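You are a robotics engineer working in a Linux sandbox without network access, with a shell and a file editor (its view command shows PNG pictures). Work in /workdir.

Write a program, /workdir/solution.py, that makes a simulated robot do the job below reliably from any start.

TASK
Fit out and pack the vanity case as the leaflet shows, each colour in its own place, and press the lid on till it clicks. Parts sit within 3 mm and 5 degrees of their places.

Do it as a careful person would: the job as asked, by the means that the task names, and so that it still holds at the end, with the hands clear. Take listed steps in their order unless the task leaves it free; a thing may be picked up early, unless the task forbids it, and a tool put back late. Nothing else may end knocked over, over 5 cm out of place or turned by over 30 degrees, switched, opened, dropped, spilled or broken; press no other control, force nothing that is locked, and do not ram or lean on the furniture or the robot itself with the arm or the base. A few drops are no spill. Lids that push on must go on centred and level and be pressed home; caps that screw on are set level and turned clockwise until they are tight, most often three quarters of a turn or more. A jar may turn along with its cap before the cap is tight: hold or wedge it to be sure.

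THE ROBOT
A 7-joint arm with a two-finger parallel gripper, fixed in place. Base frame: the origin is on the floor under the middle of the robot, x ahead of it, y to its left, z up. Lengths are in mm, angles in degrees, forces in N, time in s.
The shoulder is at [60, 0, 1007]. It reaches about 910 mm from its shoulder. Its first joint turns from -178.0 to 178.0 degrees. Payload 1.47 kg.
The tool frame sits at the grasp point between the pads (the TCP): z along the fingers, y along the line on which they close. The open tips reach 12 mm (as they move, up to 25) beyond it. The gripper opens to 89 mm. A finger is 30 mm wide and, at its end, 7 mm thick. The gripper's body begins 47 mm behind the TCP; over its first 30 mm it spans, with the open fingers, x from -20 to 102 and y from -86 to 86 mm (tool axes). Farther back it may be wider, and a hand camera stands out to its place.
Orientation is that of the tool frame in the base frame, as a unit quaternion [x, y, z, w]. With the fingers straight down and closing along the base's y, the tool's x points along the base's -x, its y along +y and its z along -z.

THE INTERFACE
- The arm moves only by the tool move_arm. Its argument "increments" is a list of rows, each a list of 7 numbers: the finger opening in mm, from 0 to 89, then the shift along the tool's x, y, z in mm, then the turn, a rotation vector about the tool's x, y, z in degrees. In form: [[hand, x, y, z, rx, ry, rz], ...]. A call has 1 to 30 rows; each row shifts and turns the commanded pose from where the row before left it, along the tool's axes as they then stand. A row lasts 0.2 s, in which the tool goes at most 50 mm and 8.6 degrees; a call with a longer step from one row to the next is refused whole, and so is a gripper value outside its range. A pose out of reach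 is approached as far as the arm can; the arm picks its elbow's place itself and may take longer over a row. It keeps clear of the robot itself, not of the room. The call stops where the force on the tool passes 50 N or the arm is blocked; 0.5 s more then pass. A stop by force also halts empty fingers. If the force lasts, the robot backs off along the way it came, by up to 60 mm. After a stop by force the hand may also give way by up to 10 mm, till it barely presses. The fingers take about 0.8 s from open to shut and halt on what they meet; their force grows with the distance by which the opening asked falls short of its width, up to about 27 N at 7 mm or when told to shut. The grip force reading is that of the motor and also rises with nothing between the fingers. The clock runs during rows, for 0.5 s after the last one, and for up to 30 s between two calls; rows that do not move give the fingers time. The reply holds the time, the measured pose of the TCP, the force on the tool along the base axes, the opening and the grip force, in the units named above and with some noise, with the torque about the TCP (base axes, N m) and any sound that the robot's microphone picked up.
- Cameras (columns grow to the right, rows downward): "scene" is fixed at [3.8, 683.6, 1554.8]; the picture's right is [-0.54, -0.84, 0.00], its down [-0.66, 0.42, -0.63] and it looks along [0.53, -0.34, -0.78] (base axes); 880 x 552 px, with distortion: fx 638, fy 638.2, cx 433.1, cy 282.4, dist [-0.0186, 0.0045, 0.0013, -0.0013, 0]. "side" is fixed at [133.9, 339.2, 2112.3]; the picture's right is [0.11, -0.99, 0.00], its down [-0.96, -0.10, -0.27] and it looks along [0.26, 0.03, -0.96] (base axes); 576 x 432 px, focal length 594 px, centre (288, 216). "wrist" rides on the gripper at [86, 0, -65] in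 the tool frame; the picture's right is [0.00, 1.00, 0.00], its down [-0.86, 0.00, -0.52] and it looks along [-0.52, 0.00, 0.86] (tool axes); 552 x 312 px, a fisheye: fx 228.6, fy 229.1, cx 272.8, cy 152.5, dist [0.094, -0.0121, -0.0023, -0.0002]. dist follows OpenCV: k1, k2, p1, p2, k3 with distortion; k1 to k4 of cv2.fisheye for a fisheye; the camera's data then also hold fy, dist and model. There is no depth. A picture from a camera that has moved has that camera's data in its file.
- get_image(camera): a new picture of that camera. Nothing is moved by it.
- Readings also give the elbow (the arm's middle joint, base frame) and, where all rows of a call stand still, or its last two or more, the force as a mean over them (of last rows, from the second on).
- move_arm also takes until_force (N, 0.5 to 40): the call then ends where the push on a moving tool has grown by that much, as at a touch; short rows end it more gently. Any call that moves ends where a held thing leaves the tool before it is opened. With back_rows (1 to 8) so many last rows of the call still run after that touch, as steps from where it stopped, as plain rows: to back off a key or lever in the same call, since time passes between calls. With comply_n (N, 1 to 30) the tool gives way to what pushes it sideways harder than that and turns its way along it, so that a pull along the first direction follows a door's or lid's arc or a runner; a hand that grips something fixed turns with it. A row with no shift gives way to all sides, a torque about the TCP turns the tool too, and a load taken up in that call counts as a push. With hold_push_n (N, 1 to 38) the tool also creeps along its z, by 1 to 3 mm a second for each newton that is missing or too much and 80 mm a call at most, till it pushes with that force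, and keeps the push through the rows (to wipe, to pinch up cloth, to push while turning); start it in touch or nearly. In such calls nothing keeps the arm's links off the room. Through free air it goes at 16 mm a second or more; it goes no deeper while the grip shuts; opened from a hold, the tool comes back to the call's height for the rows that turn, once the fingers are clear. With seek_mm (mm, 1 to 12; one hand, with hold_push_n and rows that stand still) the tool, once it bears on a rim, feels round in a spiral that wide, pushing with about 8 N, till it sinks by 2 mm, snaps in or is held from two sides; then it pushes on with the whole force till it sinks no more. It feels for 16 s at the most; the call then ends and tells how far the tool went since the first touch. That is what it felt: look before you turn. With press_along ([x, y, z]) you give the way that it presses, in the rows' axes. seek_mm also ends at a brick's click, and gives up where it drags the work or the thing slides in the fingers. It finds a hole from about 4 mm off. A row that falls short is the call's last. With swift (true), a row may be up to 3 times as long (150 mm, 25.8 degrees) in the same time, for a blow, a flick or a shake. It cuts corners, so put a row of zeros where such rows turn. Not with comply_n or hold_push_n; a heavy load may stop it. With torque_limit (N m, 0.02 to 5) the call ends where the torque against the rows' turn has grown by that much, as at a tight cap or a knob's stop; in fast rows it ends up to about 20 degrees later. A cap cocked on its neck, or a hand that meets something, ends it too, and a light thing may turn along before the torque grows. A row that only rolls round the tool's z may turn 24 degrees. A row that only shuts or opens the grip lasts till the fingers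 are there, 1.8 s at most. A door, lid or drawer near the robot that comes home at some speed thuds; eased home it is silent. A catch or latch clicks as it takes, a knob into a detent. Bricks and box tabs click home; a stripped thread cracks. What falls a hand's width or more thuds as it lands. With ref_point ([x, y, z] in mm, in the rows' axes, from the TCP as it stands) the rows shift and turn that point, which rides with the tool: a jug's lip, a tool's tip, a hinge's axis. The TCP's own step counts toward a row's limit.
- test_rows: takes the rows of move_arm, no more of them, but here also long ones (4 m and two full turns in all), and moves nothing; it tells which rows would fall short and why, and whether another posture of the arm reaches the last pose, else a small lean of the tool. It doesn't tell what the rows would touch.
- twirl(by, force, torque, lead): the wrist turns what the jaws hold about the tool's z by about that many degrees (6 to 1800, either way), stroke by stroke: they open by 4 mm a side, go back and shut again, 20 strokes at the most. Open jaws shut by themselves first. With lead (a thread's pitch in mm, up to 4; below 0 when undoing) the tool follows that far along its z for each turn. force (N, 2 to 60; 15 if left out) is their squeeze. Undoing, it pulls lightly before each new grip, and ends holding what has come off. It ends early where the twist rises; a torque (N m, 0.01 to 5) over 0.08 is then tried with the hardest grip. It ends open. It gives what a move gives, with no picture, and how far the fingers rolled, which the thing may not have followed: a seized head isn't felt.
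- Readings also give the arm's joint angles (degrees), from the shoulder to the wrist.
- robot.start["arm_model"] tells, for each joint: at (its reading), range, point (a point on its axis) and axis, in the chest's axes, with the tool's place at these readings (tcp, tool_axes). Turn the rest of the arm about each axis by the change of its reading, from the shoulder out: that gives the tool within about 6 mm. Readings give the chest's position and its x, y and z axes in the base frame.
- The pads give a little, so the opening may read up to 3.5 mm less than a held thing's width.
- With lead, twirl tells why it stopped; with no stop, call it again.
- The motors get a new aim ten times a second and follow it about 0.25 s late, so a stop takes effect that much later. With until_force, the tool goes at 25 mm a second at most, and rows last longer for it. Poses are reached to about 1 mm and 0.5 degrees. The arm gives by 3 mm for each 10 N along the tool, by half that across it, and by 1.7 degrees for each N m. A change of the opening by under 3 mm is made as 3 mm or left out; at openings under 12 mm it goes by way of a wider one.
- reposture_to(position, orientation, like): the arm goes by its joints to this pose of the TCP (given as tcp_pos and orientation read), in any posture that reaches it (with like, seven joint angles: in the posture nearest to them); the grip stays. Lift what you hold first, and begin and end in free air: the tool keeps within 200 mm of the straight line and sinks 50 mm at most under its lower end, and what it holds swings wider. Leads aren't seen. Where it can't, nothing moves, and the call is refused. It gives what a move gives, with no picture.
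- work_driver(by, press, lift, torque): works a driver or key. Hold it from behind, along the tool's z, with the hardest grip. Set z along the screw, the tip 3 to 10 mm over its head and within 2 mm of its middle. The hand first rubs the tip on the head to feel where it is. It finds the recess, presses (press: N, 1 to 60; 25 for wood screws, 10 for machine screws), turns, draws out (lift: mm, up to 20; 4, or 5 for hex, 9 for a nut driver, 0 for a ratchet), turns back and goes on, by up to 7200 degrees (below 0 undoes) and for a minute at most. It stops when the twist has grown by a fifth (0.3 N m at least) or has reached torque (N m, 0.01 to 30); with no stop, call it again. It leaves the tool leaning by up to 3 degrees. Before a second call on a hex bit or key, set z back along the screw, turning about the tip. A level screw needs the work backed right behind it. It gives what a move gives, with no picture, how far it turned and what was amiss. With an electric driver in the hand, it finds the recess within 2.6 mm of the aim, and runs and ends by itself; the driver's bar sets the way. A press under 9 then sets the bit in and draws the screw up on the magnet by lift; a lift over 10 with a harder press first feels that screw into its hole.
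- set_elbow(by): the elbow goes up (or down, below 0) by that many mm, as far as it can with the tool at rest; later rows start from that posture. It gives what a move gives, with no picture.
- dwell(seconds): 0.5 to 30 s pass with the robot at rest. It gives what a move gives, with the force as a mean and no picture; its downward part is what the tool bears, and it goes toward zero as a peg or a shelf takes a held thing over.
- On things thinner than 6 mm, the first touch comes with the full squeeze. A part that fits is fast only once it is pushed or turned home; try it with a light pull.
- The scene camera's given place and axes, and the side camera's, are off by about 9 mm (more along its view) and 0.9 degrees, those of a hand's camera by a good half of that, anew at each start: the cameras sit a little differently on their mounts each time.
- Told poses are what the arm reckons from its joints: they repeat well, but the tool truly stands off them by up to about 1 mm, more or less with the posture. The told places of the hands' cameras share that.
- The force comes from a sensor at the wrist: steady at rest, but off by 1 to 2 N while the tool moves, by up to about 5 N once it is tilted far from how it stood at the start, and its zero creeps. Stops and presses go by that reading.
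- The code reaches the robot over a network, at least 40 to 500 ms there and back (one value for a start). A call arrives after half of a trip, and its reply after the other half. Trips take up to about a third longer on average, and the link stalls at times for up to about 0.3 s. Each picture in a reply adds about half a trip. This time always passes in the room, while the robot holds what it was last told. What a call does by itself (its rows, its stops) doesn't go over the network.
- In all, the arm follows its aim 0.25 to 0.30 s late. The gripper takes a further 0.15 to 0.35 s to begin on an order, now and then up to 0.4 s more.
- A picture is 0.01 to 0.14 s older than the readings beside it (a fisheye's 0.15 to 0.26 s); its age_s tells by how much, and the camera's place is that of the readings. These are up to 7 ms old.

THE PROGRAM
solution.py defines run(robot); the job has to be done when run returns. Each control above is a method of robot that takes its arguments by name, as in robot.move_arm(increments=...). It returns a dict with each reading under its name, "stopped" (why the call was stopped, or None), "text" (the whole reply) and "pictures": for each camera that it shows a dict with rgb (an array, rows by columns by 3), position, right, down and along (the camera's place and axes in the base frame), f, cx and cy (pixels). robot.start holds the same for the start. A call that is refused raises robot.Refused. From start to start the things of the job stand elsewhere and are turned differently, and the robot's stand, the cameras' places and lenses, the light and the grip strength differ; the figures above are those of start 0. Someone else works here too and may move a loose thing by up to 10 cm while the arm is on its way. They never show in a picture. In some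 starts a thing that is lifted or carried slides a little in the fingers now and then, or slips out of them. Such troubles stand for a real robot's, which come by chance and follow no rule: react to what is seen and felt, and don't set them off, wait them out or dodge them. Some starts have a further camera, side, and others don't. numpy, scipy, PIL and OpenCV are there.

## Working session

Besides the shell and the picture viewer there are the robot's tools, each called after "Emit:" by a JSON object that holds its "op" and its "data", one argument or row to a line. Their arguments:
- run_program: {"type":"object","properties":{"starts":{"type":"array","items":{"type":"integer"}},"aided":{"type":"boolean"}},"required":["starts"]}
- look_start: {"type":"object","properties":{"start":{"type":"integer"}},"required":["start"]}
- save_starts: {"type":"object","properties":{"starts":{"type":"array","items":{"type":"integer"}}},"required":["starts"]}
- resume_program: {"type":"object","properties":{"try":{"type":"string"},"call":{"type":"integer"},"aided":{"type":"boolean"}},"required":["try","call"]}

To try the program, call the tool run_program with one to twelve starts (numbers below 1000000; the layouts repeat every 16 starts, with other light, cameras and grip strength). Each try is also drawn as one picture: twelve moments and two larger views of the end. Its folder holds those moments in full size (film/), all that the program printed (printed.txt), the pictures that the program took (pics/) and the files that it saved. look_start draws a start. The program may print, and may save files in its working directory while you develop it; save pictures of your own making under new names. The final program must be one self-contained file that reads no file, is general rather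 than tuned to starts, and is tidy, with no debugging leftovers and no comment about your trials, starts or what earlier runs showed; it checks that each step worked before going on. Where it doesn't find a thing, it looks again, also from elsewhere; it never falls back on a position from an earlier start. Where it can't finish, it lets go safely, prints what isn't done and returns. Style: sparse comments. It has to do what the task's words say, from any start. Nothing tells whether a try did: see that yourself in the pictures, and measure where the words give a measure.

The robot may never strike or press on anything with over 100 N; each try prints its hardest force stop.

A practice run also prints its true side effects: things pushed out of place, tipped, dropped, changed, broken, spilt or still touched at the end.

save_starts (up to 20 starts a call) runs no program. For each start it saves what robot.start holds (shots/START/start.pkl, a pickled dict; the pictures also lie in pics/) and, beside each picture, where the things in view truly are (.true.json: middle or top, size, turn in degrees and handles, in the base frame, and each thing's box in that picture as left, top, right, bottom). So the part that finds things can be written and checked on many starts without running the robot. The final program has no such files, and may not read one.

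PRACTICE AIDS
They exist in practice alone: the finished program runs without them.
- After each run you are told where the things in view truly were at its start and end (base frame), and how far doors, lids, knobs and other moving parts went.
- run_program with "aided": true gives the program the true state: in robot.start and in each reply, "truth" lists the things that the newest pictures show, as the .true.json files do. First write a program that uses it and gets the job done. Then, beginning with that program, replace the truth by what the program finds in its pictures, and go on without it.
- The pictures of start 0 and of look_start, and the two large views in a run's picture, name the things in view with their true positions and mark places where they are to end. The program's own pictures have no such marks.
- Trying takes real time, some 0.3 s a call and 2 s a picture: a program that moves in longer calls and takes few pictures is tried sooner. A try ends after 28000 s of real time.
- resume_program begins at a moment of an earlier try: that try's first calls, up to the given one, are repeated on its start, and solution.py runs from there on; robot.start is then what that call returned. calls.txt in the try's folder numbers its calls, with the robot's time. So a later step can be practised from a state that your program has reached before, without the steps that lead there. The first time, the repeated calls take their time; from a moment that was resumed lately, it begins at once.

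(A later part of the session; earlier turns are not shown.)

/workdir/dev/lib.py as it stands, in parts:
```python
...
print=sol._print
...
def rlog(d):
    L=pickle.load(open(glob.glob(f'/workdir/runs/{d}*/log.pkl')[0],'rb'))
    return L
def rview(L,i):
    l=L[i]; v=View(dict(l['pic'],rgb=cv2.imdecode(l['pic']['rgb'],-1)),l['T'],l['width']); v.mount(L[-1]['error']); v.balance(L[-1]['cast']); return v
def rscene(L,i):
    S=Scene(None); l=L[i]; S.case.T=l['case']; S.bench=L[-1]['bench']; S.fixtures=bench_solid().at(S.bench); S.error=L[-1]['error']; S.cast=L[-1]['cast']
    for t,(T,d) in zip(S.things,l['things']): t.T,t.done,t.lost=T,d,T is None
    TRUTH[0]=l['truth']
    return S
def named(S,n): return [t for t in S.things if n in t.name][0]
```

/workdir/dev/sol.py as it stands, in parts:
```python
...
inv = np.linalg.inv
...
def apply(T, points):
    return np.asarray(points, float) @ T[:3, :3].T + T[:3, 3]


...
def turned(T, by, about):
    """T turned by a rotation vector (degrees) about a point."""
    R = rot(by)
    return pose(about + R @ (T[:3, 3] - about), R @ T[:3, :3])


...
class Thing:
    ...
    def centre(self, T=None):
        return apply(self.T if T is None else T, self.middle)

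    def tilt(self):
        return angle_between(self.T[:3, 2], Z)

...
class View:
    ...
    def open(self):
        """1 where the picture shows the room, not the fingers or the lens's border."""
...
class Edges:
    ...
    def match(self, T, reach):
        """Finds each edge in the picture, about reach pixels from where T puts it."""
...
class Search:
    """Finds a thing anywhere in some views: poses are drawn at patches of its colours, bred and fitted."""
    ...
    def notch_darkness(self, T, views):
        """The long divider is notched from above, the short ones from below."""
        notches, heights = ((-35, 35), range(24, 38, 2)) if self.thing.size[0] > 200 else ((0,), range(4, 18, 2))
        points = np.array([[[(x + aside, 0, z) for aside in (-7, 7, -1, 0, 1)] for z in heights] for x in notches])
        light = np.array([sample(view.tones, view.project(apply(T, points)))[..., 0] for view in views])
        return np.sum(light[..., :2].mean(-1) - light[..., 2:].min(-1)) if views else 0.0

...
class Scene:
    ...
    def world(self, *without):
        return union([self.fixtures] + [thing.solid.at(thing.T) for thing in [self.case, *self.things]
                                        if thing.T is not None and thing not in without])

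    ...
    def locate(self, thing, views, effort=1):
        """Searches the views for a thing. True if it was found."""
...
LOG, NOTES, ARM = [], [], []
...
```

View /workdir/v/a.png

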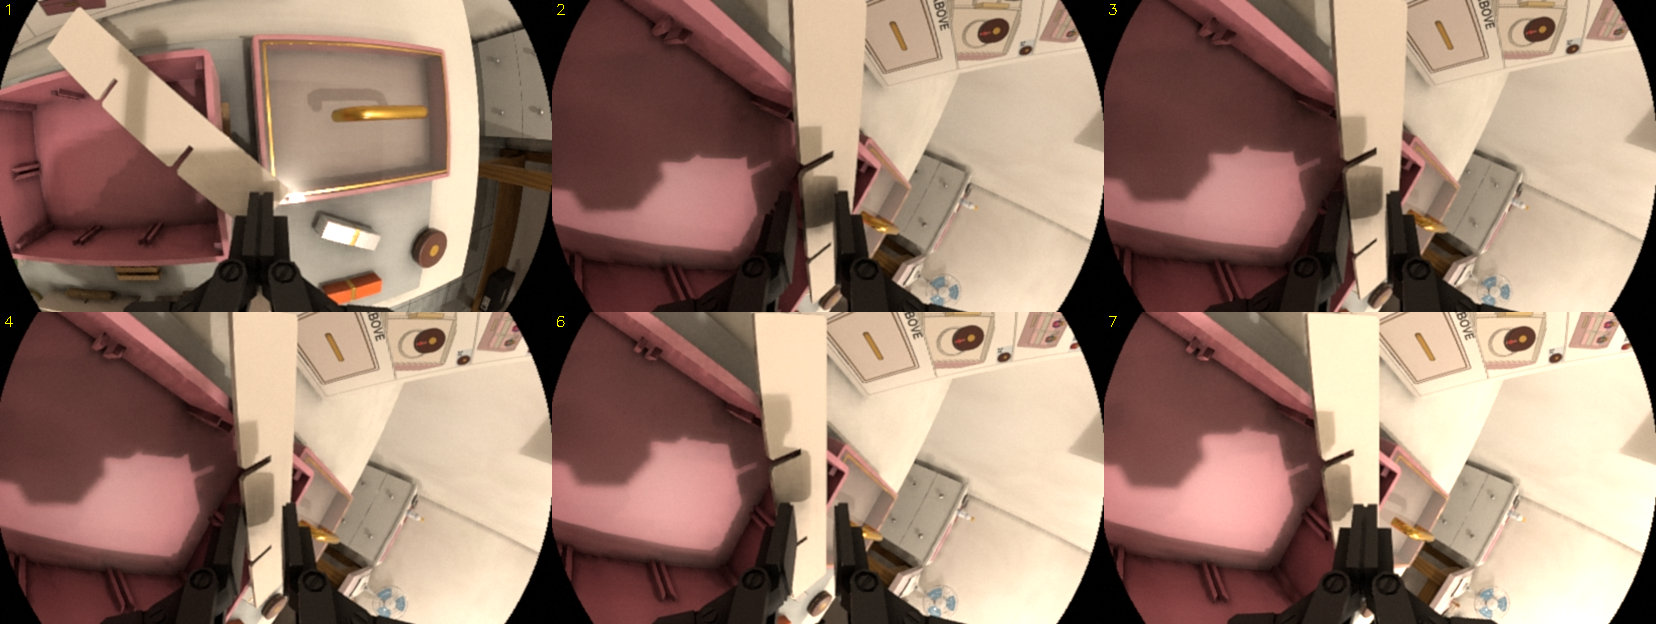

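```bash
cd /workdir && cat src/b2_view.py | sed -n 1,242p
```

```text
# ---------------------------------------------------------------- seeing

MIX = np.float32([[0.35, 0.45, 0.2], [1.2, -1.2, 0], [0.5, 0.5, -1]]).T


def tone(rgb):
    """Log brightness and two log colour ratios, so that light and shade only shift the first."""
    return np.log(np.asarray(rgb, np.float32) + 6) @ MIX


def sample(image, uv, nearest=False):
    flat = uv.reshape(-1, 2).astype(np.float32)
    padded = np.concatenate([flat, np.zeros((-len(flat) % 256, 2), np.float32)]).reshape(-1, 256, 2)
    if not len(flat):
        return np.zeros(uv.shape[:-1] + image.shape[2:], image.dtype)
    values = cv2.remap(image, padded, None, cv2.INTER_NEAREST if nearest else cv2.INTER_LINEAR)
    return values.reshape(-1, *image.shape[2:])[:len(flat)].reshape(uv.shape[:-1] + image.shape[2:])


class View:
    def __init__(self, picture, tool=None, opening=None):
        u, _, vt = np.linalg.svd(np.column_stack([picture["right"], picture["down"], picture["along"]]))
        self.T = self.told = pose(picture["position"], u @ vt)
        self.focal = np.float32([picture["f"], picture.get("fy", picture["f"])])
        self.centre = np.float32([picture["cx"], picture["cy"]])
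        self.fisheye = picture.get("model") == "fisheye"
        self.k = [float(k) for k in picture["dist"]] if self.fisheye else None
        self.rgb = cv2.GaussianBlur(np.float32(picture["rgb"])[..., :3], (0, 0), 0.6)
        self.tool, self.opening = tool, opening
        self.maps = {}
        self.mount(np.zeros(6))
        self.balance()

    def balance(self, cast=None):
        """Takes the camera's colour cast (if not given, the picture's own) and its brightness out of the tones."""
        tones = tone(self.rgb)
        values = tones[::3, ::3][self.open()[::3, ::3] > 0]
        self.cast = np.median(values[:, 1:], axis=0) if cast is None else cast
        grey = values[np.linalg.norm(values[:, 1:] - self.cast, axis=1) < 0.12]
        self.tones = tones - np.float32([np.median((grey if len(grey) > 300 else values)[:, 0]), *self.cast])
        self.maps = {"open": self.open()}

    def mount(self, error):
        self.T = self.told @ pose(error[:3], rot(error[3:]))
        self.eye = self.T[:3, 3]
        self.maps.pop("open", None)

    def move(self, motion):
        self.T = motion @ self.T
        self.eye = self.T[:3, 3]

    def bend(self, t):
        k, s = self.k, t * t
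        return 1 + s * (k[0] + s * (k[1] + s * (k[2] + s * k[3])))

    def project(self, points):
        q = (points - self.eye.astype(points.dtype)) @ self.T[:3, :3].astype(points.dtype)
        if self.fisheye:
            r = np.hypot(q[..., 0], q[..., 1]) + 1e-6
            t = np.minimum(np.arctan2(r, q[..., 2]), 1.6)
            scale = t * self.bend(t) / r
        else:
            scale = 1 / np.maximum(q[..., 2], 1)
        return q[..., :2] * scale[..., None] * self.focal + self.centre

    def rays(self, uv):
        m = (np.asarray(uv, float) - self.centre) / self.focal
        d = np.linalg.norm(m, axis=-1, keepdims=True) + 1e-9
        t = np.arctan(d)
        for _ in range(8 * self.fisheye):
            t = d / self.bend(t)
        return np.concatenate([m * np.sin(t) / d, np.cos(t)], -1) @ self.T[:3, :3].T

    def on_level(self, uv, z):
        rays = self.rays(uv)
        return self.eye + rays * ((z - self.eye[2]) / np.minimum(rays[..., 2], -0.05))[..., None]

    def open(self):
        """1 where the picture shows the room, not the fingers or the lens's border."""
        if "open" not in self.maps:
            mask = np.zeros(self.rgb.shape[:2], np.uint8)
            mask[3:-3, 3:-3] = 1
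            if self.fisheye:
                rows, columns = np.indices(mask.shape)
                mask[np.hypot(columns - self.centre[0], rows - self.centre[1]) > 1.13 * self.focal[0]] = 0
            if self.tool is not None:
                hand = hand_solid(self.opening, whole=False).at(self.tool)
                hand.half = hand.half + 1.2
                for k in range(len(hand)):
                    uv = self.project(hand[[k]].creases(12, every=True)[0])
                    corners = apply(pose(hand.middle[k], hand.axes[k]), hand.half[k] * list(itertools.product((-1, 1), repeat=3)))
                    cv2.fillConvexPoly(mask, cv2.convexHull(np.int32(np.vstack([uv, self.project(corners)]))), 0)
            self.maps["open"] = cv2.erode(mask, np.ones((3, 3), np.uint8))
        return self.maps["open"]

    def likeness(self, paint):
        """0 to 1 for each pixel: how well it matches a paint in some light."""
        if paint not in self.maps:
            light, colour = TONES[paint][0], TONES[paint][1:]
            strength = np.linalg.norm(colour)
            share = np.clip(self.tones[..., 1:] @ colour / strength ** 2, 0.65, 1.5)
            off = ((self.tones[..., 1:] - share[..., None] * colour) ** 2).sum(2) / (0.05 + 0.09 * strength) ** 2
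            low, high = (-0.75 if paint == "silver" else -0.45, 2) if paint in PALE else (-2, 0.3) if paint == "black" else (-0.95, 0.7)
            level = self.tones[..., 0] - light
            like = np.exp(-0.5 * (off + ((level - np.clip(level, low, high)) / 0.15) ** 2))
            if paint == "gold":
                bump = self.standing_out(2, 9)
                like = np.maximum(like, np.clip((bump - 0.08) / 0.2, 0, 0.8) * (self.standing_out(1, 9) < 0.6 * bump) * (level > -0.8))
            self.maps[paint] = np.float32(like)
        return self.maps[paint]

    def standing_out(self, channel, width):
        """How far a tone rises above its surroundings in patches under that many pixels wide."""
        return cv2.morphologyEx(cv2.GaussianBlur(self.tones[..., channel], (0, 0), 0.7), cv2.MORPH_TOPHAT, np.ones((width, width)))

    def grain(self):
        """Edge strength times the cosine and sine of twice the edge's angle."""
        if "grain" not in self.maps:
            gx, gy = (cv2.Sobel(self.tones, cv2.CV_32F, k, 1 - k) / 8 for k in (1, 0))
            xx, yy, xy = (gx * gx).sum(2), (gy * gy).sum(2), (gx * gy).sum(2)
            field = np.dstack([xx - yy, 2 * xy]) / (xx + yy + 0.003)[..., None]
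            self.maps["grain"] = cv2.GaussianBlur(field, (0, 0), 0.9)
        return self.maps["grain"]

    def shows(self, point):
        return bool(sample(self.open(), self.project(point[None]), nearest=True)[0])


class Edges:
    """The edges of a thing that one view should show, and the contrast expected across each."""

    def __init__(self, view, thing, T, world):
        self.view = view
        solid = thing.solid.at(T)
        distance = np.linalg.norm(thing.centre(T) - view.eye)
        spacing = max(2.5 * distance / view.focal[0], thing.size.max() / 45)
        P, tangent, _, _, pieces = solid.creases(spacing, view.eye)
        uv = view.project(P)
        keep = sample(view.open(), uv, nearest=True) > 0
        P, tangent, uv, smooth = P[keep], tangent[keep], uv[keep], solid.edges[pieces[keep]] == "outline"
        self.points = self.tangents = self.contrast = np.zeros((0, 3))
        if not keep.any():
            return
        scene = solid + self.in_sight(world, thing.centre(T), np.linalg.norm(thing.size) / 2)
        depth = np.linalg.norm(P - view.eye, axis=1)
        run = view.project(P + tangent) - uv
        keep = (scene.cast(view.eye, unit(P - view.eye), 0.15)[0] > depth - 0.5) \
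            & (np.linalg.norm(run, axis=1) * depth > 0.3 * view.focal[0])
        P, tangent, uv, depth, smooth = P[keep], tangent[keep], uv[keep], depth[keep], smooth[keep]
        across = unit(run[keep][:, ::-1] * [-1, 1])
        if not keep.any():
            return
        sides = []
        for s in (-1, 1):
            far, piece, normal = scene.cast(view.eye, view.rays(uv + s * 0.9 * across))
            look = np.array([TONES[p] for p in scene.paint[piece]])
            look[:, 0] += 0.5 * (normal[:, 2] - 1) - 0.25 * (far > depth + 4)
            look[far > 1e4] = TONES["board"]
            sides.append((look, piece < len(solid), far < depth - 8, scene.paint[piece]))
        contrast = sides[1][0] - sides[0][0]
        keep = (np.linalg.norm(contrast, axis=1) > 0.12) & (sides[0][1] | sides[1][1]) & ~sides[0][2] & ~sides[1][2]
        keep &= ~(smooth & (sides[0][3] == sides[1][3]))
        self.points, self.tangents, self.contrast = apply(inv(T), P[keep]), tangent[keep] @ T[:3, :3], contrast[keep]

    def in_sight(self, world, centre, radius):
        ray = unit(centre - self.view.eye)
        line = self.view.eye + np.arange(20, np.linalg.norm(centre - self.view.eye) + 150, 15)[:, None] * ray
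        return world[world.distances(line).min(0) < radius + 10]

    def match(self, T, reach):
        """Finds each edge in the picture, about reach pixels from where T puts it."""
        P = apply(T, self.points)
        uv = self.view.project(P)
        run = unit(self.view.project(P + self.tangents @ T[:3, :3].T) - uv)
        self.across = run[:, ::-1] * [-1, 1]
        ticks = np.arange(-int(4 * reach) - 5, int(4 * reach) + 6) / 2
        line = uv[:, None] + ticks[:, None] * self.across[:, None]
        profile = sum(sample(self.view.rgb, line + s * run[:, None]) for s in (-1, 0, 1)) / 3
        level = profile[:, np.abs(ticks) <= reach + 1].mean(1, keepdims=True) + 10
        step, ticks = (profile[:, 4:] - profile[:, :-4]) / level @ MIX, ticks[2:-2]
        colour = np.linalg.norm(self.contrast[:, 1:], axis=1, keepdims=True)
        trust = colour ** 2 / (colour ** 2 + 0.06)
        light = np.where(np.abs(self.contrast[:, :1]) > 0.2, step[..., 0] * np.sign(self.contrast[:, :1]), np.abs(step[..., 0]))
        response = trust * np.einsum("nsk,nk->ns", step[..., 1:], unit(self.contrast[:, 1:])) + (1 - 0.75 * trust) * light
        response *= sample(self.view.open(), line[:, 2:-2], nearest=True)
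        a, b, c = response[:, :-2], response[:, 1:-1], response[:, 2:]
        strength = np.where((b > a) & (b >= c) & (b > 0), b * b / (b * b + 0.006), 0)
        offset = ticks[1:-1] + 0.25 * np.clip((a - c) / np.minimum(a - 2 * b + c, -1e-6), -1, 1)
        best = np.arange(len(P)), (strength * np.abs(b) ** 0.5 * np.exp(-0.5 * (offset / reach) ** 2)).argmax(1)
        self.found, self.strength = uv + offset[best][:, None] * self.across, strength[best]
        self.support = (strength * np.exp(-0.5 * (offset / 0.8) ** 2)).max(1)

    def linearise(self, T, scale):
        """Weighted misfits in pixels, their gradients by the points' places, and those places."""
        P = apply(T, self.points)
        misfit = ((self.view.project(P + 0.1 * np.eye(4, 3)[:, None]) - self.found) * self.across).sum(2)
        weight = np.sqrt(self.strength) / (1 + (misfit[3] / scale) ** 2)
        return misfit[3] * weight, (misfit[:3] - misfit[3]).T / 0.1 * weight[:, None], P


FREE = (50, 50, 50, 30, 30, 30)
LEVEL = (50, 50, 0.4, 0.1, 0.1, 30)
PIXEL_NOISE = 1.5


class Fit:
    """A thing's pose from its edges. give holds how far it may shift (mm) and turn (degrees) along axes."""

    def __init__(self, thing, T, views, world, give=FREE, axes=np.eye(3), about=None, reaches=(4, 2.5, 1.5, 1, 1)):
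        self.T, self.quality, self.count, start = T, 0.0, 0, T
        hinge = apply(inv(T), thing.centre(T) if about is None else about)
        stiffness = np.kron(np.eye(2), axes.T) / np.array(give)[:, None]
        listed = None
        for reach in reaches:
            if listed is None or mismatch(thing, self.T, listed, whole=True) > 1.2:
                listed = self.T
                self.edges = [e for e in (Edges(view, thing, self.T, world) for view in views) if len(e.points) > 3]
            if not self.edges:
                return
            for edges in self.edges:
                edges.match(self.T, reach)
            for _ in range(3):
                pivot = apply(self.T, hinge)
                drift = np.concatenate([pivot - apply(start, hinge), rotvec(self.T @ inv(start))])
                rows, misfits = [stiffness], [stiffness @ drift]
                for edges in self.edges:
                    misfit, gradient, P = edges.linearise(self.T, reach)
                    rows.append(np.hstack([gradient, np.radians(np.cross(P - pivot, gradient))]) / PIXEL_NOISE)
                    misfits.append(misfit / PIXEL_NOISE)
                J = np.vstack(rows)
                step = -np.linalg.solve(J.T @ J, J.T @ np.concatenate(misfits))
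                self.T = shifted(turned(self.T, step[3:], pivot), step[:3])
        for edges in self.edges:
            edges.match(self.T, 1)
        support = np.concatenate([edges.support for edges in self.edges])
        self.count = len(support)
        self.quality = support.sum() / (self.count + 5)
        self.doubt = np.sqrt(np.diag(np.linalg.inv(J.T @ J)))
```

```bash
cd /workdir/dev && cat > t25.py <<'EOF'
"""replays every search for a divider after a drop"""
from lib import *
import re
part=int(sys.argv[1]); cases=[]
for d in sorted(glob.glob('/workdir/runs/01[5-8]*')):
    seen=[]
    for line in open(d+'/notes.txt'):
        m=re.match(r' *[\d.]+ p(\d+) +locate (.* divider) ',line)
        if m and int(m[1])>10: cases.append((d.split('/')[-1],int(m[1]),m[2]))
last=None; LL={}; done=[]
for n,(d,i,name) in enumerate(cases):
    if hash(d[-2:]) is None or int(d[-2:])%2!=part: continue
    if d not in LL: LL={d:rlog(d)}
    L=LL[d]; S=rscene(L,i); th=named(S,name)
    if L[i]['tag'][1]!='close_views' and 'close_views' not in L[i]['tag']: continue
    cand=[t for t in L[i]['truth'] if ('long' in t['name'] if 'long' in name else 'short' in t['name'])]
    others=[t for t in S.things if t is not th and t.T is not None]
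    cand=[t for t in cand if all(np.linalg.norm(o.centre()-t['centre'])>6 for o in others)]
    if len(cand)!=1: continue
    t=cand[0]; key=(d,tuple(np.round(np.array(t['centre'])/4)),t.get('tilt',0)//4)
    if key in done: continue
    done.append(key)
    V=[rview(L,k) for k in (i-1,i)]; t0=time.time(); NOTES.clear()
    ok=S.locate(th,V,effort=2)
    e=np.linalg.norm(th.centre()-t['centre']); dt=th.tilt()-t.get('tilt',0)
    s=Search(th,V,S.world(th),S.bench); flip=th.T@turned(np.eye(4),180*X,th.middle)
    print('BAD' if e>3.2 or abs(dt)>5 or not ok else '   ',d[2:3],d[-2:],i,name[:5],apply(inv(S.bench),t['centre']).round(),t.get('tilt',0),re.search(r'\[.*?\]',NOTES[-1])[0],f'e {e:.1f} dt {dt:.0f} notch {s.notch_darkness(th.T,V):.1f} {s.notch_darkness(flip,V):.1f} {time.time()-t0:.0f}s',flush=True)
EOF
export OMP_NUM_THREADS=1; python3 -c "import lib"; (python3 t25.py 0 > /tmp/a0 & python3 t25.py 1 > /tmp/a1; wait); cat /tmp/a0 /tmp/a1
```

```text
    5 48 21 right [  75. -137.   14.] 105 [-3.64  0.62  1.9 ] e 1.4 dt -1 notch 16.7 0.0 2s
    5 54 21 right [  68. -118.   10.] 90 [-1.95  0.45  2.01] e 2.2 dt 0 notch 14.9 0.2 3s
    6 64 13 long  [ -1. -91.  20.] 0 [-2.15  0.18  1.51] e 1.0 dt 1 notch 10.4 -1.8 3s
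    6 64 43 left  [ -79. -161.   20.] 0 [1.66 1.66] e 1.2 dt 0 notch 0.7 0.2 0s
    6 64 49 right [  77. -160.   20.] 0 [1.65 1.65] e 0.8 dt 0 notch 0.8 0.4 0s
BAD 6 66 13 long  [  -0. -115.   32.] 0 [-3.27  1.53] e 7.1 dt 1 notch 1.1 -2.4 0s
    6 66 20 left  [ -76. -112.    9.] 91 [-3.53  0.39  1.96] e 1.9 dt 1 notch 13.8 -0.0 3s
    6 66 23 left  [ -75. -113.    9.] 92 [1.97 0.31] e 1.9 dt 0 notch 17.0 0.1 0s
    6 66 26 left  [ -72. -116.    9.] 92 [1.96 0.55] e 2.1 dt 0 notch 16.2 0.1 0s
    6 66 43 left  [ -69. -116.    9.] 92 [2.   0.54] e 1.4 dt 0 notch 16.5 0.1 0s
    6 70 13 long  [  -1. -110.   12.] 82 [-3.02  0.4   1.94] e 2.0 dt -1 notch 36.7 0.2 3s
    6 70 15 long  [ -36. -103.    8.] 67 [0.57 0.5  1.64] e 1.8 dt 0 notch 38.2 -0.2 3s
    6 70 17 left  [ -77. -160.   19.] 0 [1.73 1.73] e 1.1 dt 0 notch -0.1 -0.2 0s
    6 70 23 right [  78. -161.   19.] 0 [1.59 1.62] e 1.9 dt 0 notch 0.3 -0.2 0s
    7 64 13 long  [  -1. -107.   20.] 0 [-2.84  0.41  1.57] e 0.6 dt 1 notch 11.0 0.5 4s
    7 64 15 long  [ -86. -107.   20.] 0 [1.54 0.41] e 0.7 dt 0 notch 8.7 -0.7 0s
    7 64 22 left  [ -62. -121.   20.] 0 [-2.58  0.34  1.55] e 0.9 dt 0 notch 0.9 -0.1 3s
    7 64 29 right [  74. -144.   20.] 0 [-4.71  0.43  1.56] e 1.4 dt 0 notch 1.3 0.2 3s
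    7 66 13 long  [ -0. -94.  20.] 0 [-1.85  0.19  1.59] e 2.1 dt 0 notch 13.1 -0.2 3s
    7 66 15 long  [-44. -94.  20.] 0 [1.63 0.21] e 2.2 dt 0 notch 10.0 0.6 0s
    7 66 19 long  [ -39. -101.   20.] 0 [1.44 0.25] e 0.6 dt 4 notch 11.5 6.0 0s
    7 70 13 long  [   1. -110.   19.] 0 [-3.06  0.28  1.71] e 2.9 dt 1 notch 12.5 2.2 3s
    7 70 20 left  [ -74. -139.   19.] 0 [-4.15  0.42  1.74] e 2.3 dt 1 notch 1.8 0.4 2s
    7 70 27 right [  73. -143.   19.] 0 [-4.73  0.45  1.55] e 1.6 dt 2 notch 2.1 0.1 3s
BAD 8 66 13 long  [  -1. -132.   12.] 118 [-2.98  0.67  1.26] e 18.9 dt -28 notch 1.0 0.2 2s
    8 66 15 left  [ -78. -158.   21.] 0 [1.66 1.66] e 2.9 dt 0 notch -0.5 0.0 0s
BAD 8 66 22 long  [   1. -128.   21.] 180 [0.24 0.53 1.71] e 3.1 dt -180 notch 0.3 -2.4 2s
    8 66 28 left  [-219. -159.   21.] 0 [1.5  0.46] e 0.5 dt 5 notch 1.1 0.7 0s
    8 66 31 left  [-202. -134.    2.] 90 [-4.46  0.37  1.8 ] e 0.8 dt 2 notch 8.6 0.0 2s
    8 66 35 left  [-76.  41.  72.] 90 [1.82 0.  ] e 2.1 dt 0 notch 15.1 0.1 0s
    8 66 40 left  [-219. -175.    2.] 90 [0.42 0.42 1.85] e 2.2 dt 2 notch 11.1 -0.0 2s
    8 66 44 left  [-69.  36.  72.] 90 [1.85 0.  ] e 2.4 dt 1 notch 16.6 0.1 0s
BAD 8 72 13 long  [  0. -94.  10.] 64 [-3.22  0.33  1.57] e 2.7 dt 11 notch 29.4 0.1 3s
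BAD 8 72 15 long  [-44. -94.  10.] 66 [1.6  0.24] e 2.4 dt 6 notch 29.3 -0.1 0s
    8 72 18 long  [-44. -91.  20.] 0 [0.42 0.16 1.63] e 1.7 dt 0 notch 9.7 1.1 3s
    8 72 22 long  [-162. -120.   20.] 0 [1.56 0.76] e 0.9 dt 0 notch 11.2 1.8 0s
    8 72 27 long  [ 160. -121.   20.] 0 [1.51 0.73] e 2.2 dt 3 notch 8.9 1.4 0s
    8 72 34 left  [ -88. -113.    8.] 90 [-3.34  0.38  1.97] e 1.4 dt -1 notch 15.1 0.1 3s
    8 72 38 left  [70. 34. 71.] 90 [1.85 0.  ] e 1.4 dt -0 notch 23.7 0.5 0s
    8 72 41 left  [77. 40. 71.] 90 [0.42 0.   1.85] e 1.0 dt -0 notch 23.5 -0.1 3s
    8 72 46 left  [-140. -118.    1.] 90 [0.17 0.33 1.93] e 0.8 dt -1 notch 12.1 0.0 2s
    8 72 50 left  [-69.  36.  71.] 90 [1.83 0.  ] e 0.7 dt 1 notch 16.1 0.1 0s
BAD 8 72 53 left  [-83.  46.  71.] 90 [0.27 0.   1.25] e 328.4 dt -78 notch 0.0 0.3 4s
    5 57 15 long  [-260. -140.   21.] 0 [1.69 0.19] e 1.8 dt 0 notch 9.0 2.7 0s
    8 71 16 long  [ -4. -99.  12.] 98 [-3.19  0.66  1.93] e 1.3 dt -1 notch 25.3 -0.2 3s
    8 71 25 long  [-56. -96.  10.] 92 [1.7  0.39] e 0.2 dt 3 notch 32.4 -0.5 0s
    8 71 29 long  [69. 35. 71.] 90 [1.82 0.66] e 0.8 dt -0 notch 29.4 -0.4 0s
    8 71 32 long  [75. 41. 71.] 90 [0.43 0.66 1.75] e 1.0 dt -0 notch 32.8 0.0 3s
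    8 71 35 long  [81. 46. 71.] 90 [0.44 0.64 1.78] e 1.3 dt 0 notch 33.6 0.0 3s
    8 71 38 long  [86. 51. 71.] 90 [0.44 0.61 1.75] e 1.0 dt -0 notch 29.1 0.0 3s
    8 71 41 long  [92. 58. 71.] 90 [0.44 0.   1.74] e 0.6 dt -0 notch 28.3 0.1 3s
    8 71 44 long  [99. 63. 71.] 90 [0.41 0.   1.78] e 0.6 dt -0 notch 29.6 0.0 3s
BAD 8 73 13 long  [   2. -101.   11.] 99 [-2.78  0.79] e 20.5 dt -99 notch -0.0 -0.2 0s
BAD 8 73 18 long  [ 53. -94.  10.] 92 [0.8  0.42] e 6.2 dt 8 notch 30.5 0.9 0s
BAD 8 73 21 long  [  52. -115.   10.] 90 [0.42 0.22 1.29] e 50.8 dt 2 notch 0.1 0.1 2s
    8 73 24 long  [  54. -106.   10.] 90 [0.34 0.47 1.94] e 1.6 dt 1 notch 40.7 -0.3 3s
    8 73 28 long  [-77.  39.  70.] 90 [1.74 0.  ] e 1.8 dt 1 notch 19.0 0.1 0s
BAD 8 73 31 long  [-85.  47.  70.] 90 [0.3 0.  1.3] e 558.4 dt -2 notch 0.1 0.0 3s
```

```bash
cd /workdir && cat build.sh && cat test.sh && wc -l src/*.py dev/tail.py dev/hook_*.py && ls runs | tail -20
```

```text
#!/bin/bash
cd /workdir
if [ "$1" = final ]; then cat src/*.py | grep -v '#D$' > solution.py; else cat src/*.py dev/tail.py > solution.py; fi
python3 -c "import ast;ast.parse(open('/workdir/solution.py').read())" && wc -l solution.py
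#!/bin/bash
./build.sh; echo "$2" >> solution.py; cat dev/hook_$1.py >> solution.py
   225 src/a_geom.py
   129 src/b1_models.py
   273 src/b2_view.py
   193 src/b3_search.py
   142 src/c_arm.py
   349 src/d_plan.py
   257 src/e_scene.py
   453 src/f_pack.py
    46 dev/tail.py
    30 dev/hook_drop.py
    15 dev/hook_scoop.py
  2112 total
014_start53
015_start48
015_start51
015_start52
015_start54
015_start55
015_start56
015_start57
015_start58
016_start64
016_start66
016_start70
017_start64
017_start66
017_start70
018_start66
018_start71
018_start72
018_start73
019_start71
```

```bash
cd /workdir && cat src/a_geom.py src/b1_models.py
```

```text
"""Fits out and packs the vanity case as its leaflet shows, then presses the lid home."""
import collections
import copy
import functools
import itertools

import cv2
import numpy as np
from scipy.spatial.transform import Rotation

X, Y, Z = np.eye(3)
inv = np.linalg.inv


class Trouble(Exception):
    """A step that did not work."""


class Cramped(Trouble):
    """A thing that the fingers cannot get at."""


# ---------------------------------------------------------------- geometry

def unit(v):
    return v / (np.linalg.norm(v, axis=-1, keepdims=True) + 1e-12)


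def rot(vector):
    return cv2.Rodrigues(np.radians(np.asarray(vector, float)))[0]


def rotvec(R):
    return Rotation.from_matrix(R[:3, :3]).as_rotvec(degrees=True)


def pose(p=(0, 0, 0), R=None):
    T = np.eye(4)
    T[:3, 3] = p
    if R is not None:
        T[:3, :3] = R
    return T


def apply(T, points):
    return np.asarray(points, float) @ T[:3, :3].T + T[:3, 3]


def shifted(T, by):
    return pose(T[:3, 3] + by, T[:3, :3])


def turned(T, by, about):
    """T turned by a rotation vector (degrees) about a point."""
    R = rot(by)
    return pose(about + R @ (T[:3, 3] - about), R @ T[:3, :3])


def wrap(angle):
    return (angle + 180) % 360 - 180


def bearing(v):
    return np.degrees(np.arctan2(v[1], v[0]))


def angle_between(a, b):
    return np.degrees(np.arccos(np.clip(unit(a) @ unit(b), -1, 1)))


def swing(a, b):
    """The least rotation vector that takes direction a to b."""
    axis = np.cross(a, b)
    if np.linalg.norm(axis) < 1e-9:
        axis = np.cross(a, X if abs(a[0]) < 0.9 else Y)
    return unit(axis) * angle_between(a, b)


def downward(heading, pitch=0.0, roll=0.0):
    """Tool axes with x toward heading; pitch points the fingers toward the camera's side."""
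    return rot(Z * heading) @ rot(X * 180) @ rot(Y * pitch) @ rot(X * roll)


def heading_of(R):
    """The heading that tool axes have once their lean is taken out."""
    return bearing((R[0, 0] - R[1, 1], R[1, 0] + R[0, 1]))


class Solid:
    """Painted boxes and cylinders (about their own z)."""
    FIELDS = ("middle", "axes", "half", "round", "paint", "edges")

    def __init__(self, *columns):
        self.middle, self.axes, self.half, self.round, self.paint, self.edges = map(np.asarray, columns)

    def __add__(self, other):
        return Solid(*(np.concatenate([getattr(self, f), getattr(other, f)]) for f in self.FIELDS))

    def __getitem__(self, which):
        return Solid(*(getattr(self, f)[which] for f in self.FIELDS))

    def __len__(self):
        return len(self.half)

    def at(self, T):
        return Solid(apply(T, self.middle), T[:3, :3] @ self.axes, self.half, self.round, self.paint, self.edges)

    def distances(self, points):
        """Signed distance from each point to each piece."""
        flat = self.axes.transpose(1, 0, 2).reshape(3, -1).astype(np.float32)
        offset = np.einsum("mi,mij->mj", self.middle, self.axes).astype(np.float32)
        q = np.abs((points.astype(np.float32) @ flat).reshape(len(points), -1, 3) - offset)
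        q[:, self.round, 0] = np.hypot(q[:, self.round, 0], q[:, self.round, 1])
        q[:, self.round, 1] = -1e3
        q -= self.half.astype(np.float32)
        inside = np.minimum(np.maximum(np.maximum(q[..., 0], q[..., 1]), q[..., 2]), 0)
        np.maximum(q, 0, out=q)
        return np.sqrt(np.einsum("nmi,nmi->nm", q, q)) + inside

    def near(self, points, margin):
        middle = (points.min(0) + points.max(0)) / 2
        return self[self.distances(middle[None])[0] < np.linalg.norm(points - middle, axis=1).max() + margin]

    def cast(self, eye, rays, shrink=0.0):
        """Depth, piece and surface normal where each ray first hits."""
        o = np.einsum("mi,mij->mj", eye - self.middle, self.axes)
        d = (rays @ self.axes.transpose(1, 0, 2).reshape(3, -1)).reshape(len(rays), -1, 3) + 1e-12
        half = np.maximum(self.half - shrink, 0.01)
        middle, spread = -o / d, np.abs(half / d)
        r = self.round
        a = d[:, r, 0] ** 2 + d[:, r, 1] ** 2
        b = (d[:, r, 0] * o[r, 0] + d[:, r, 1] * o[r, 1]) / a
        square = b * b - (o[r, 0] ** 2 + o[r, 1] ** 2 - half[r, 0] ** 2) / a
        middle[:, r, :2] = -b[..., None]
        spread[:, r, :2] = (np.sign(square) * np.sqrt(np.abs(square)))[..., None]
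        enter = middle - spread
        depth = enter.max(2)
        depth[(depth > (middle + spread).min(2)) | (depth < 0)] = 1e5
        piece, rows = depth.argmin(1), np.arange(len(rays))
        depth, face = depth[rows, piece], enter[rows, piece].argmax(1)
        hit = o[piece] + depth[:, None] * d[rows, piece]
        normal = np.where((r[piece] & (face < 2))[:, None], hit * [1, 1, 0], hit * np.eye(3)[face])
        return depth, piece, np.einsum("nij,nj->ni", self.axes[piece], unit(normal))

    def skin(self, spacing):
        """Points all over the pieces, with their normals, areas and pieces."""
        found = []
        for k, half in enumerate(self.half):
            ticks = [spread(-h, h, spacing) for h in half]
            for axis, sign in itertools.product(range(3), (-1, 1)):
                if axis == 2 or not self.round[k]:
                    P = np.array(list(itertools.product(*(t if i != axis else [sign * half[i]] for i, t in enumerate(ticks)))))
                    area = 4 * half.prod() / half[axis] / len(P)
                    P = P[np.hypot(P[:, 0], P[:, 1]) < half[0]] if self.round[k] else P
                    found.append((k, P, 0 * P + sign * np.eye(3)[axis], area))
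            if self.round[k]:
                out = circle(half[0], spacing)
                P = np.concatenate([out * half[0] + z * Z for z in ticks[2]])
                found.append((k, P, np.tile(out, (len(ticks[2]), 1)), 4 * np.pi * half[0] * half[2] / len(P)))
        return [np.concatenate(column) for column in zip(*(
            (self.middle[k] + P @ self.axes[k].T, N @ self.axes[k].T, np.full(len(P), area), np.full(len(P), k))
            for k, P, N, area in found))]

    def creases(self, spacing, eye=None, every=False):
        """Points on the pieces' edges, with their tangents, the normals on both sides and their pieces."""
        found = []
        for k, half in enumerate(self.half):
            lines = []
            if self.round[k]:
                out = circle(half[0], spacing)
                lines += [(out * half[0] + s * half[2] * Z, np.cross(Z, out), out, s * Z) for s in (-1, 1)]
                if eye is not None:
                    e = (eye - self.middle[k]) @ self.axes[k]
                    across = np.degrees(np.arccos(min(1.0, half[0] / np.hypot(e[0], e[1]))))
                    for side in (-1, 1):
                        n = rot(Z * (bearing(e) + side * across))[:, 0]
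                        lines.append((n * half[0] + spread(-half[2], half[2], spacing)[:, None] * Z, Z, n, n))
            else:
                for axis, s, t in itertools.product(range(3), (-1, 1), (-1, 1)):
                    along, a, b = np.roll(np.eye(3), -axis, axis=0)
                    lines.append(((s * a + t * b) * half + spread(-half[axis], half[axis], spacing)[:, None] * along,
                                  along, s * a, t * b))
            for P, *vectors in lines:
                if every or self.edges[k] in ("all", "outline") or (self.edges[k] == "top" and P[:, 2].min() > half[2] - 1e-6):
                    found.append([self.middle[k] + P @ self.axes[k].T, *((0 * P + v) @ self.axes[k].T for v in vectors),
                                  np.full(len(P), k)])
        return [np.concatenate(column) for column in zip(*found)]


def spread(low, high, spacing):
    count = max(1, int(round((high - low) / spacing)))
    return low + (np.arange(count) + 0.5) * (high - low) / count


def circle(radius, spacing):
    a = spread(0, 2 * np.pi, min(spacing / radius, 0.6))
    return np.column_stack([np.cos(a), np.sin(a), 0 * a])


def box(x, y, z, paint="dark", edges="all"):
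    """A number stands for the span from minus to plus that number."""
    spans = np.array([(-s, s) if np.isscalar(s) else sorted(s) for s in (x, y, z)], float)
    return Solid([spans.mean(1)], [np.eye(3)], [np.diff(spans)[:, 0] / 2], [False], [paint], [edges])


def drum(radius, z, paint="dark", edges="all"):
    piece = box(radius, radius, z, paint, edges)
    piece.round[:] = True
    return piece


def along(piece, a, b):
    """A piece made by piece(length) on the z axis, laid from point a to point b."""
    a, b = np.array(a, float), np.array(b, float)
    return piece(np.linalg.norm(b - a)).at(pose(a, rot(swing(Z, b - a))))


def union(pieces):
    pieces = list(pieces)
    return sum(pieces[1:], pieces[0])


def frame(x, y, wall, z, paint, edges="top"):
    return union(piece for s in (-1, 1) for piece in (
        box(x, (s * y, s * (y - wall)), z, paint, edges), box((s * x, s * (x - wall)), y, z, paint, edges)))


# ---------------------------------------------------------------- the things
# Each has its origin in the middle of its underside. The case's x runs along it, its y to the back.

WORK_HEIGHTS = (700, 820)
BOARD_HEIGHT, RIM = 18.0, 70.0
HOLDERS = {"long": (0, -120, 25), "left": (-78, -160, 35), "right": (78, -160, 35)}
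# Log brightness, red against green, and yellow against blue, all against the grey board.
TONES = {paint: np.float32(values) for paint, values in {
    "board": (0, 0, 0), "table": (0.25, 0.04, 0.04), "wood": (-0.45, 0.27, 0.4), "paper": (0.3, 0.06, 0.06),
    "pink": (0, 0.52, 0.11), "cream": (0.25, 0.08, 0.09), "gold": (0, 0.3, 0.8), "glass": (0.09, 0.1, 0.06),
    "red": (-0.55, 0.9, 0.4), "purple": (-0.6, 0.4, -0.38), "teal": (-0.5, -0.58, -0.24), "green": (-0.1, -0.35, 0.3),
    "blue": (-0.25, -0.35, -0.52), "yellow": (0.1, 0.21, 0.97), "label": (0.2, 0.05, 0.09), "black": (-0.95, 0.02, 0.01),
    "orange": (-0.05, 0.8, 0.87), "silver": (0.35, 0.02, 0.02), "brown": (-0.4, 0.38, 0.28), "dark": (-1.4, 0, 0)}.items()}
LYING = {"bottle": 102.5, "pot": 90.0, "divider": 90.0}
PALE = ("cream", "glass", "label", "silver")


def fingertip(opening):
    return np.sqrt(55 ** 2 - (opening / 2 - 9) ** 2) - 29.9


def hand_solid(opening, whole=True):
    pad, tip = opening / 2, fingertip(opening)
    pieces = []
    for s in (-1, 1):
        pivot = (0, s * (pad + 12.5), tip - 47)
        knuckle = (0, s * (pad + 49 - opening / 8), tip - 68 - opening / 6.5)
        pieces += [box(15, (s * pad, s * (pad + 7)), (tip - 41, tip)),
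                   box(8, (s * pad, s * (pad + 13.5)), (tip - 41, tip - 5)),
                   box(15, (s * (pad + 4), s * (pad + 19)), (tip - 54, tip - 41)),
                   along(lambda n: box(8, 8, (0, n + 4)), pivot, knuckle),
                   along(lambda n: box(15, 6, (0, n)), pivot, (0, s * 20, -73))]
        if whole:
            pieces.append(along(lambda n: box(8, 8, (0, n)), knuckle, (0, s * 40, -88)))
    pieces.append(box(26, 53, (-90, -47)))
    if whole:
        pieces += [box(37, 53, (-160, -90)), drum(50, (-280, -160)), box((-58, -30), 18, (-123, -87)),
                   box((78, 111), 16, (-101, -62)), along(lambda n: box(6, 6, (0, n)), (37, 0, -125), (90, 0, -88))]
    return union(pieces)


def case_solid():
    pieces = [frame(110, 75, 5, (0, 70), "pink"), box(110, 75, (0, 5), "pink", "")]
    for s, t in itertools.product((-1, 1), repeat=2):
        pieces += [box((s * 105, s * 97), (t * 70, t * 62), (5, 62), "pink", ""),
                   box((s * 105, s * 99), (t * 2, t * 5), (5, 44), "pink", "")]
        pieces += [box((t * 35 + r * 2, t * 35 + r * 5), (s * 70, s * 64), (5, 44), "pink", "") for r in (-1, 1)]
    return union(pieces)


def bench_solid():
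    """The table, the work board with its stops and holders, and the leaflet, about the case."""
    leaflet = box((-255, 185), 3, (0, 305), "paper").at(pose((0, 185, -BOARD_HEIGHT), rot(X * -28)))
    return union([box((-900, 490), (-262, 450), (-60, -BOARD_HEIGHT), "table"),
                  box(365, (-230, 110), (-BOARD_HEIGHT, 0), "board"), leaflet,
                  *(box(66, (s * 76, s * 84), (0, 10), "wood") + box((s * 111, s * 119), 45, (0, 10), "wood") for s in (-1, 1)),
                  *(box((x - half, x + half), (y + s * 2, y + s * 8), (0, 10), "wood")
                    for x, y, half in HOLDERS.values() for s in (-1, 1))])


def bottle_solid(paint):
    return union([drum(13.6, (1, 12), paint, "outline"), drum(14.8, (12, 20.5), paint, "outline"),
                  drum(10, (20.5, 27), paint, ""), drum(7.5, (27, 53.5), "gold")])


def pot_solid(paint):
    return union([drum(18.8, (0.6, 6.5), paint, "outline"), drum(19.4, (6.5, 27), "label"), drum(19.5, (27, 47.4), paint)])


def lipstick_solid(paint):
    return union(box(x, 9.6, (0.6, 19.4), p) for x, p in (((-36.3, -5.8), paint), ((-5.8, -0.3), "gold"), ((-0.3, 36.3), paint)))


def compact_solid():
    return union([drum(27.2, (0, 16.5), "brown"), drum(8, (10, 16.7), "gold", "top")])


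def tray_solid():
    ring = [box(1.5, 8.3, (4, 10), "cream", "top").at(pose(55.5 * X + 31 * out, rot(Z * bearing(out)))) for out in circle(31, 16)]
    return union([frame(104, 69, 3, (0, 18.3), "cream"), box(103, 68, (0, 4), "cream", ""),
                  box(2, 67, (4, 12), "cream", "top"), box(3.5, 24.5, (12, 34.5), "gold", "outline"), *ring,
                  *(box((-102, -1), (s * 20.5, s * 23.5), (4, 10), "cream", "top") for s in (-1, 1))])


def lid_solid():
    tube = [((-29, 0, 62), (29, 0, 62))]
    for s in (-1, 1):
        tube += [((s * 27, 0, 62), (s * 38.7, 0, 54)), ((s * 38.7, 0, 56), (s * 38.7, 0, 30))]
    return union([frame(109.8, 74.8, 5.5, (0.5, 30.4), "pink", "all"), frame(104.3, 69.3, 4.5, (27, 30.8), "gold"),
                  box(104, 69, (27, 30), "glass", ""), *(along(lambda n: drum(5.7, (0, n), "gold", "outline"), a, b) for a, b in tube)])


class Thing:
    def __init__(self, name, kind, solid, keys, place):
        self.name, self.kind, self.solid, self.keys, self.place = name, kind, solid, keys, place
        self.corners = solid.creases(5, every=True)[0]
        self.middle = (self.corners.min(0) + self.corners.max(0)) / 2
        self.size = self.corners.max(0) - self.corners.min(0)
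        self.round = kind in ("bottle", "pot", "compact")
        self.snug = kind in ("divider", "tray", "compact", "lid")
        self.T = None
        self.done, self.lost = False, True

    def centre(self, T=None):
        return apply(self.T if T is None else T, self.middle)

    def tilt(self):
        return angle_between(self.T[:3, 2], Z)

    def fallen(self):
        return self.kind in LYING and self.tilt() > 40


def leaflet_steps():
    """The parts in the leaflet's order, each with its place in the case."""
    yield Thing("long divider", "divider", box(104.5, 1.5, (0, 40), "cream"), ["cream"], pose((0, 0, 5)))
    for side, x in (("left", -35), ("right", 35)):
        yield Thing(f"{side} short divider", "divider", box(69.5, 1.5, (0, 40), "cream"), ["cream"], pose((x, 0, 5), rot(Z * 90)))
    for paint, x in (("red", -70), ("purple", 0), ("teal", 70)):
        yield Thing(f"{paint} bottle", "bottle", bottle_solid(paint), [paint], pose((x, 35, 5)))
    for paint, x in (("green", -70), ("blue", 0), ("yellow", 70)):
        yield Thing(f"{paint} pot", "pot", pot_solid(paint), [paint], pose((x, -35, 5)))
    yield Thing("tray", "tray", tray_solid(), ["gold"], pose((0, 0, 62)))
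    for paint, keys, y in (("silver", ["gold", "silver"], -44.7), ("orange", ["orange"], 0), ("black", ["gold", "black"], 44.7)):
        yield Thing(f"{paint} lipstick", "lipstick", lipstick_solid(paint), keys, pose((-51.5, y, 66)))
    yield Thing("compact", "compact", compact_solid(), ["gold", "brown"], pose((55.3, 0, 66)))
    yield Thing("lid", "lid", lid_solid(), ["gold"], pose((0, 0, 70)))
```

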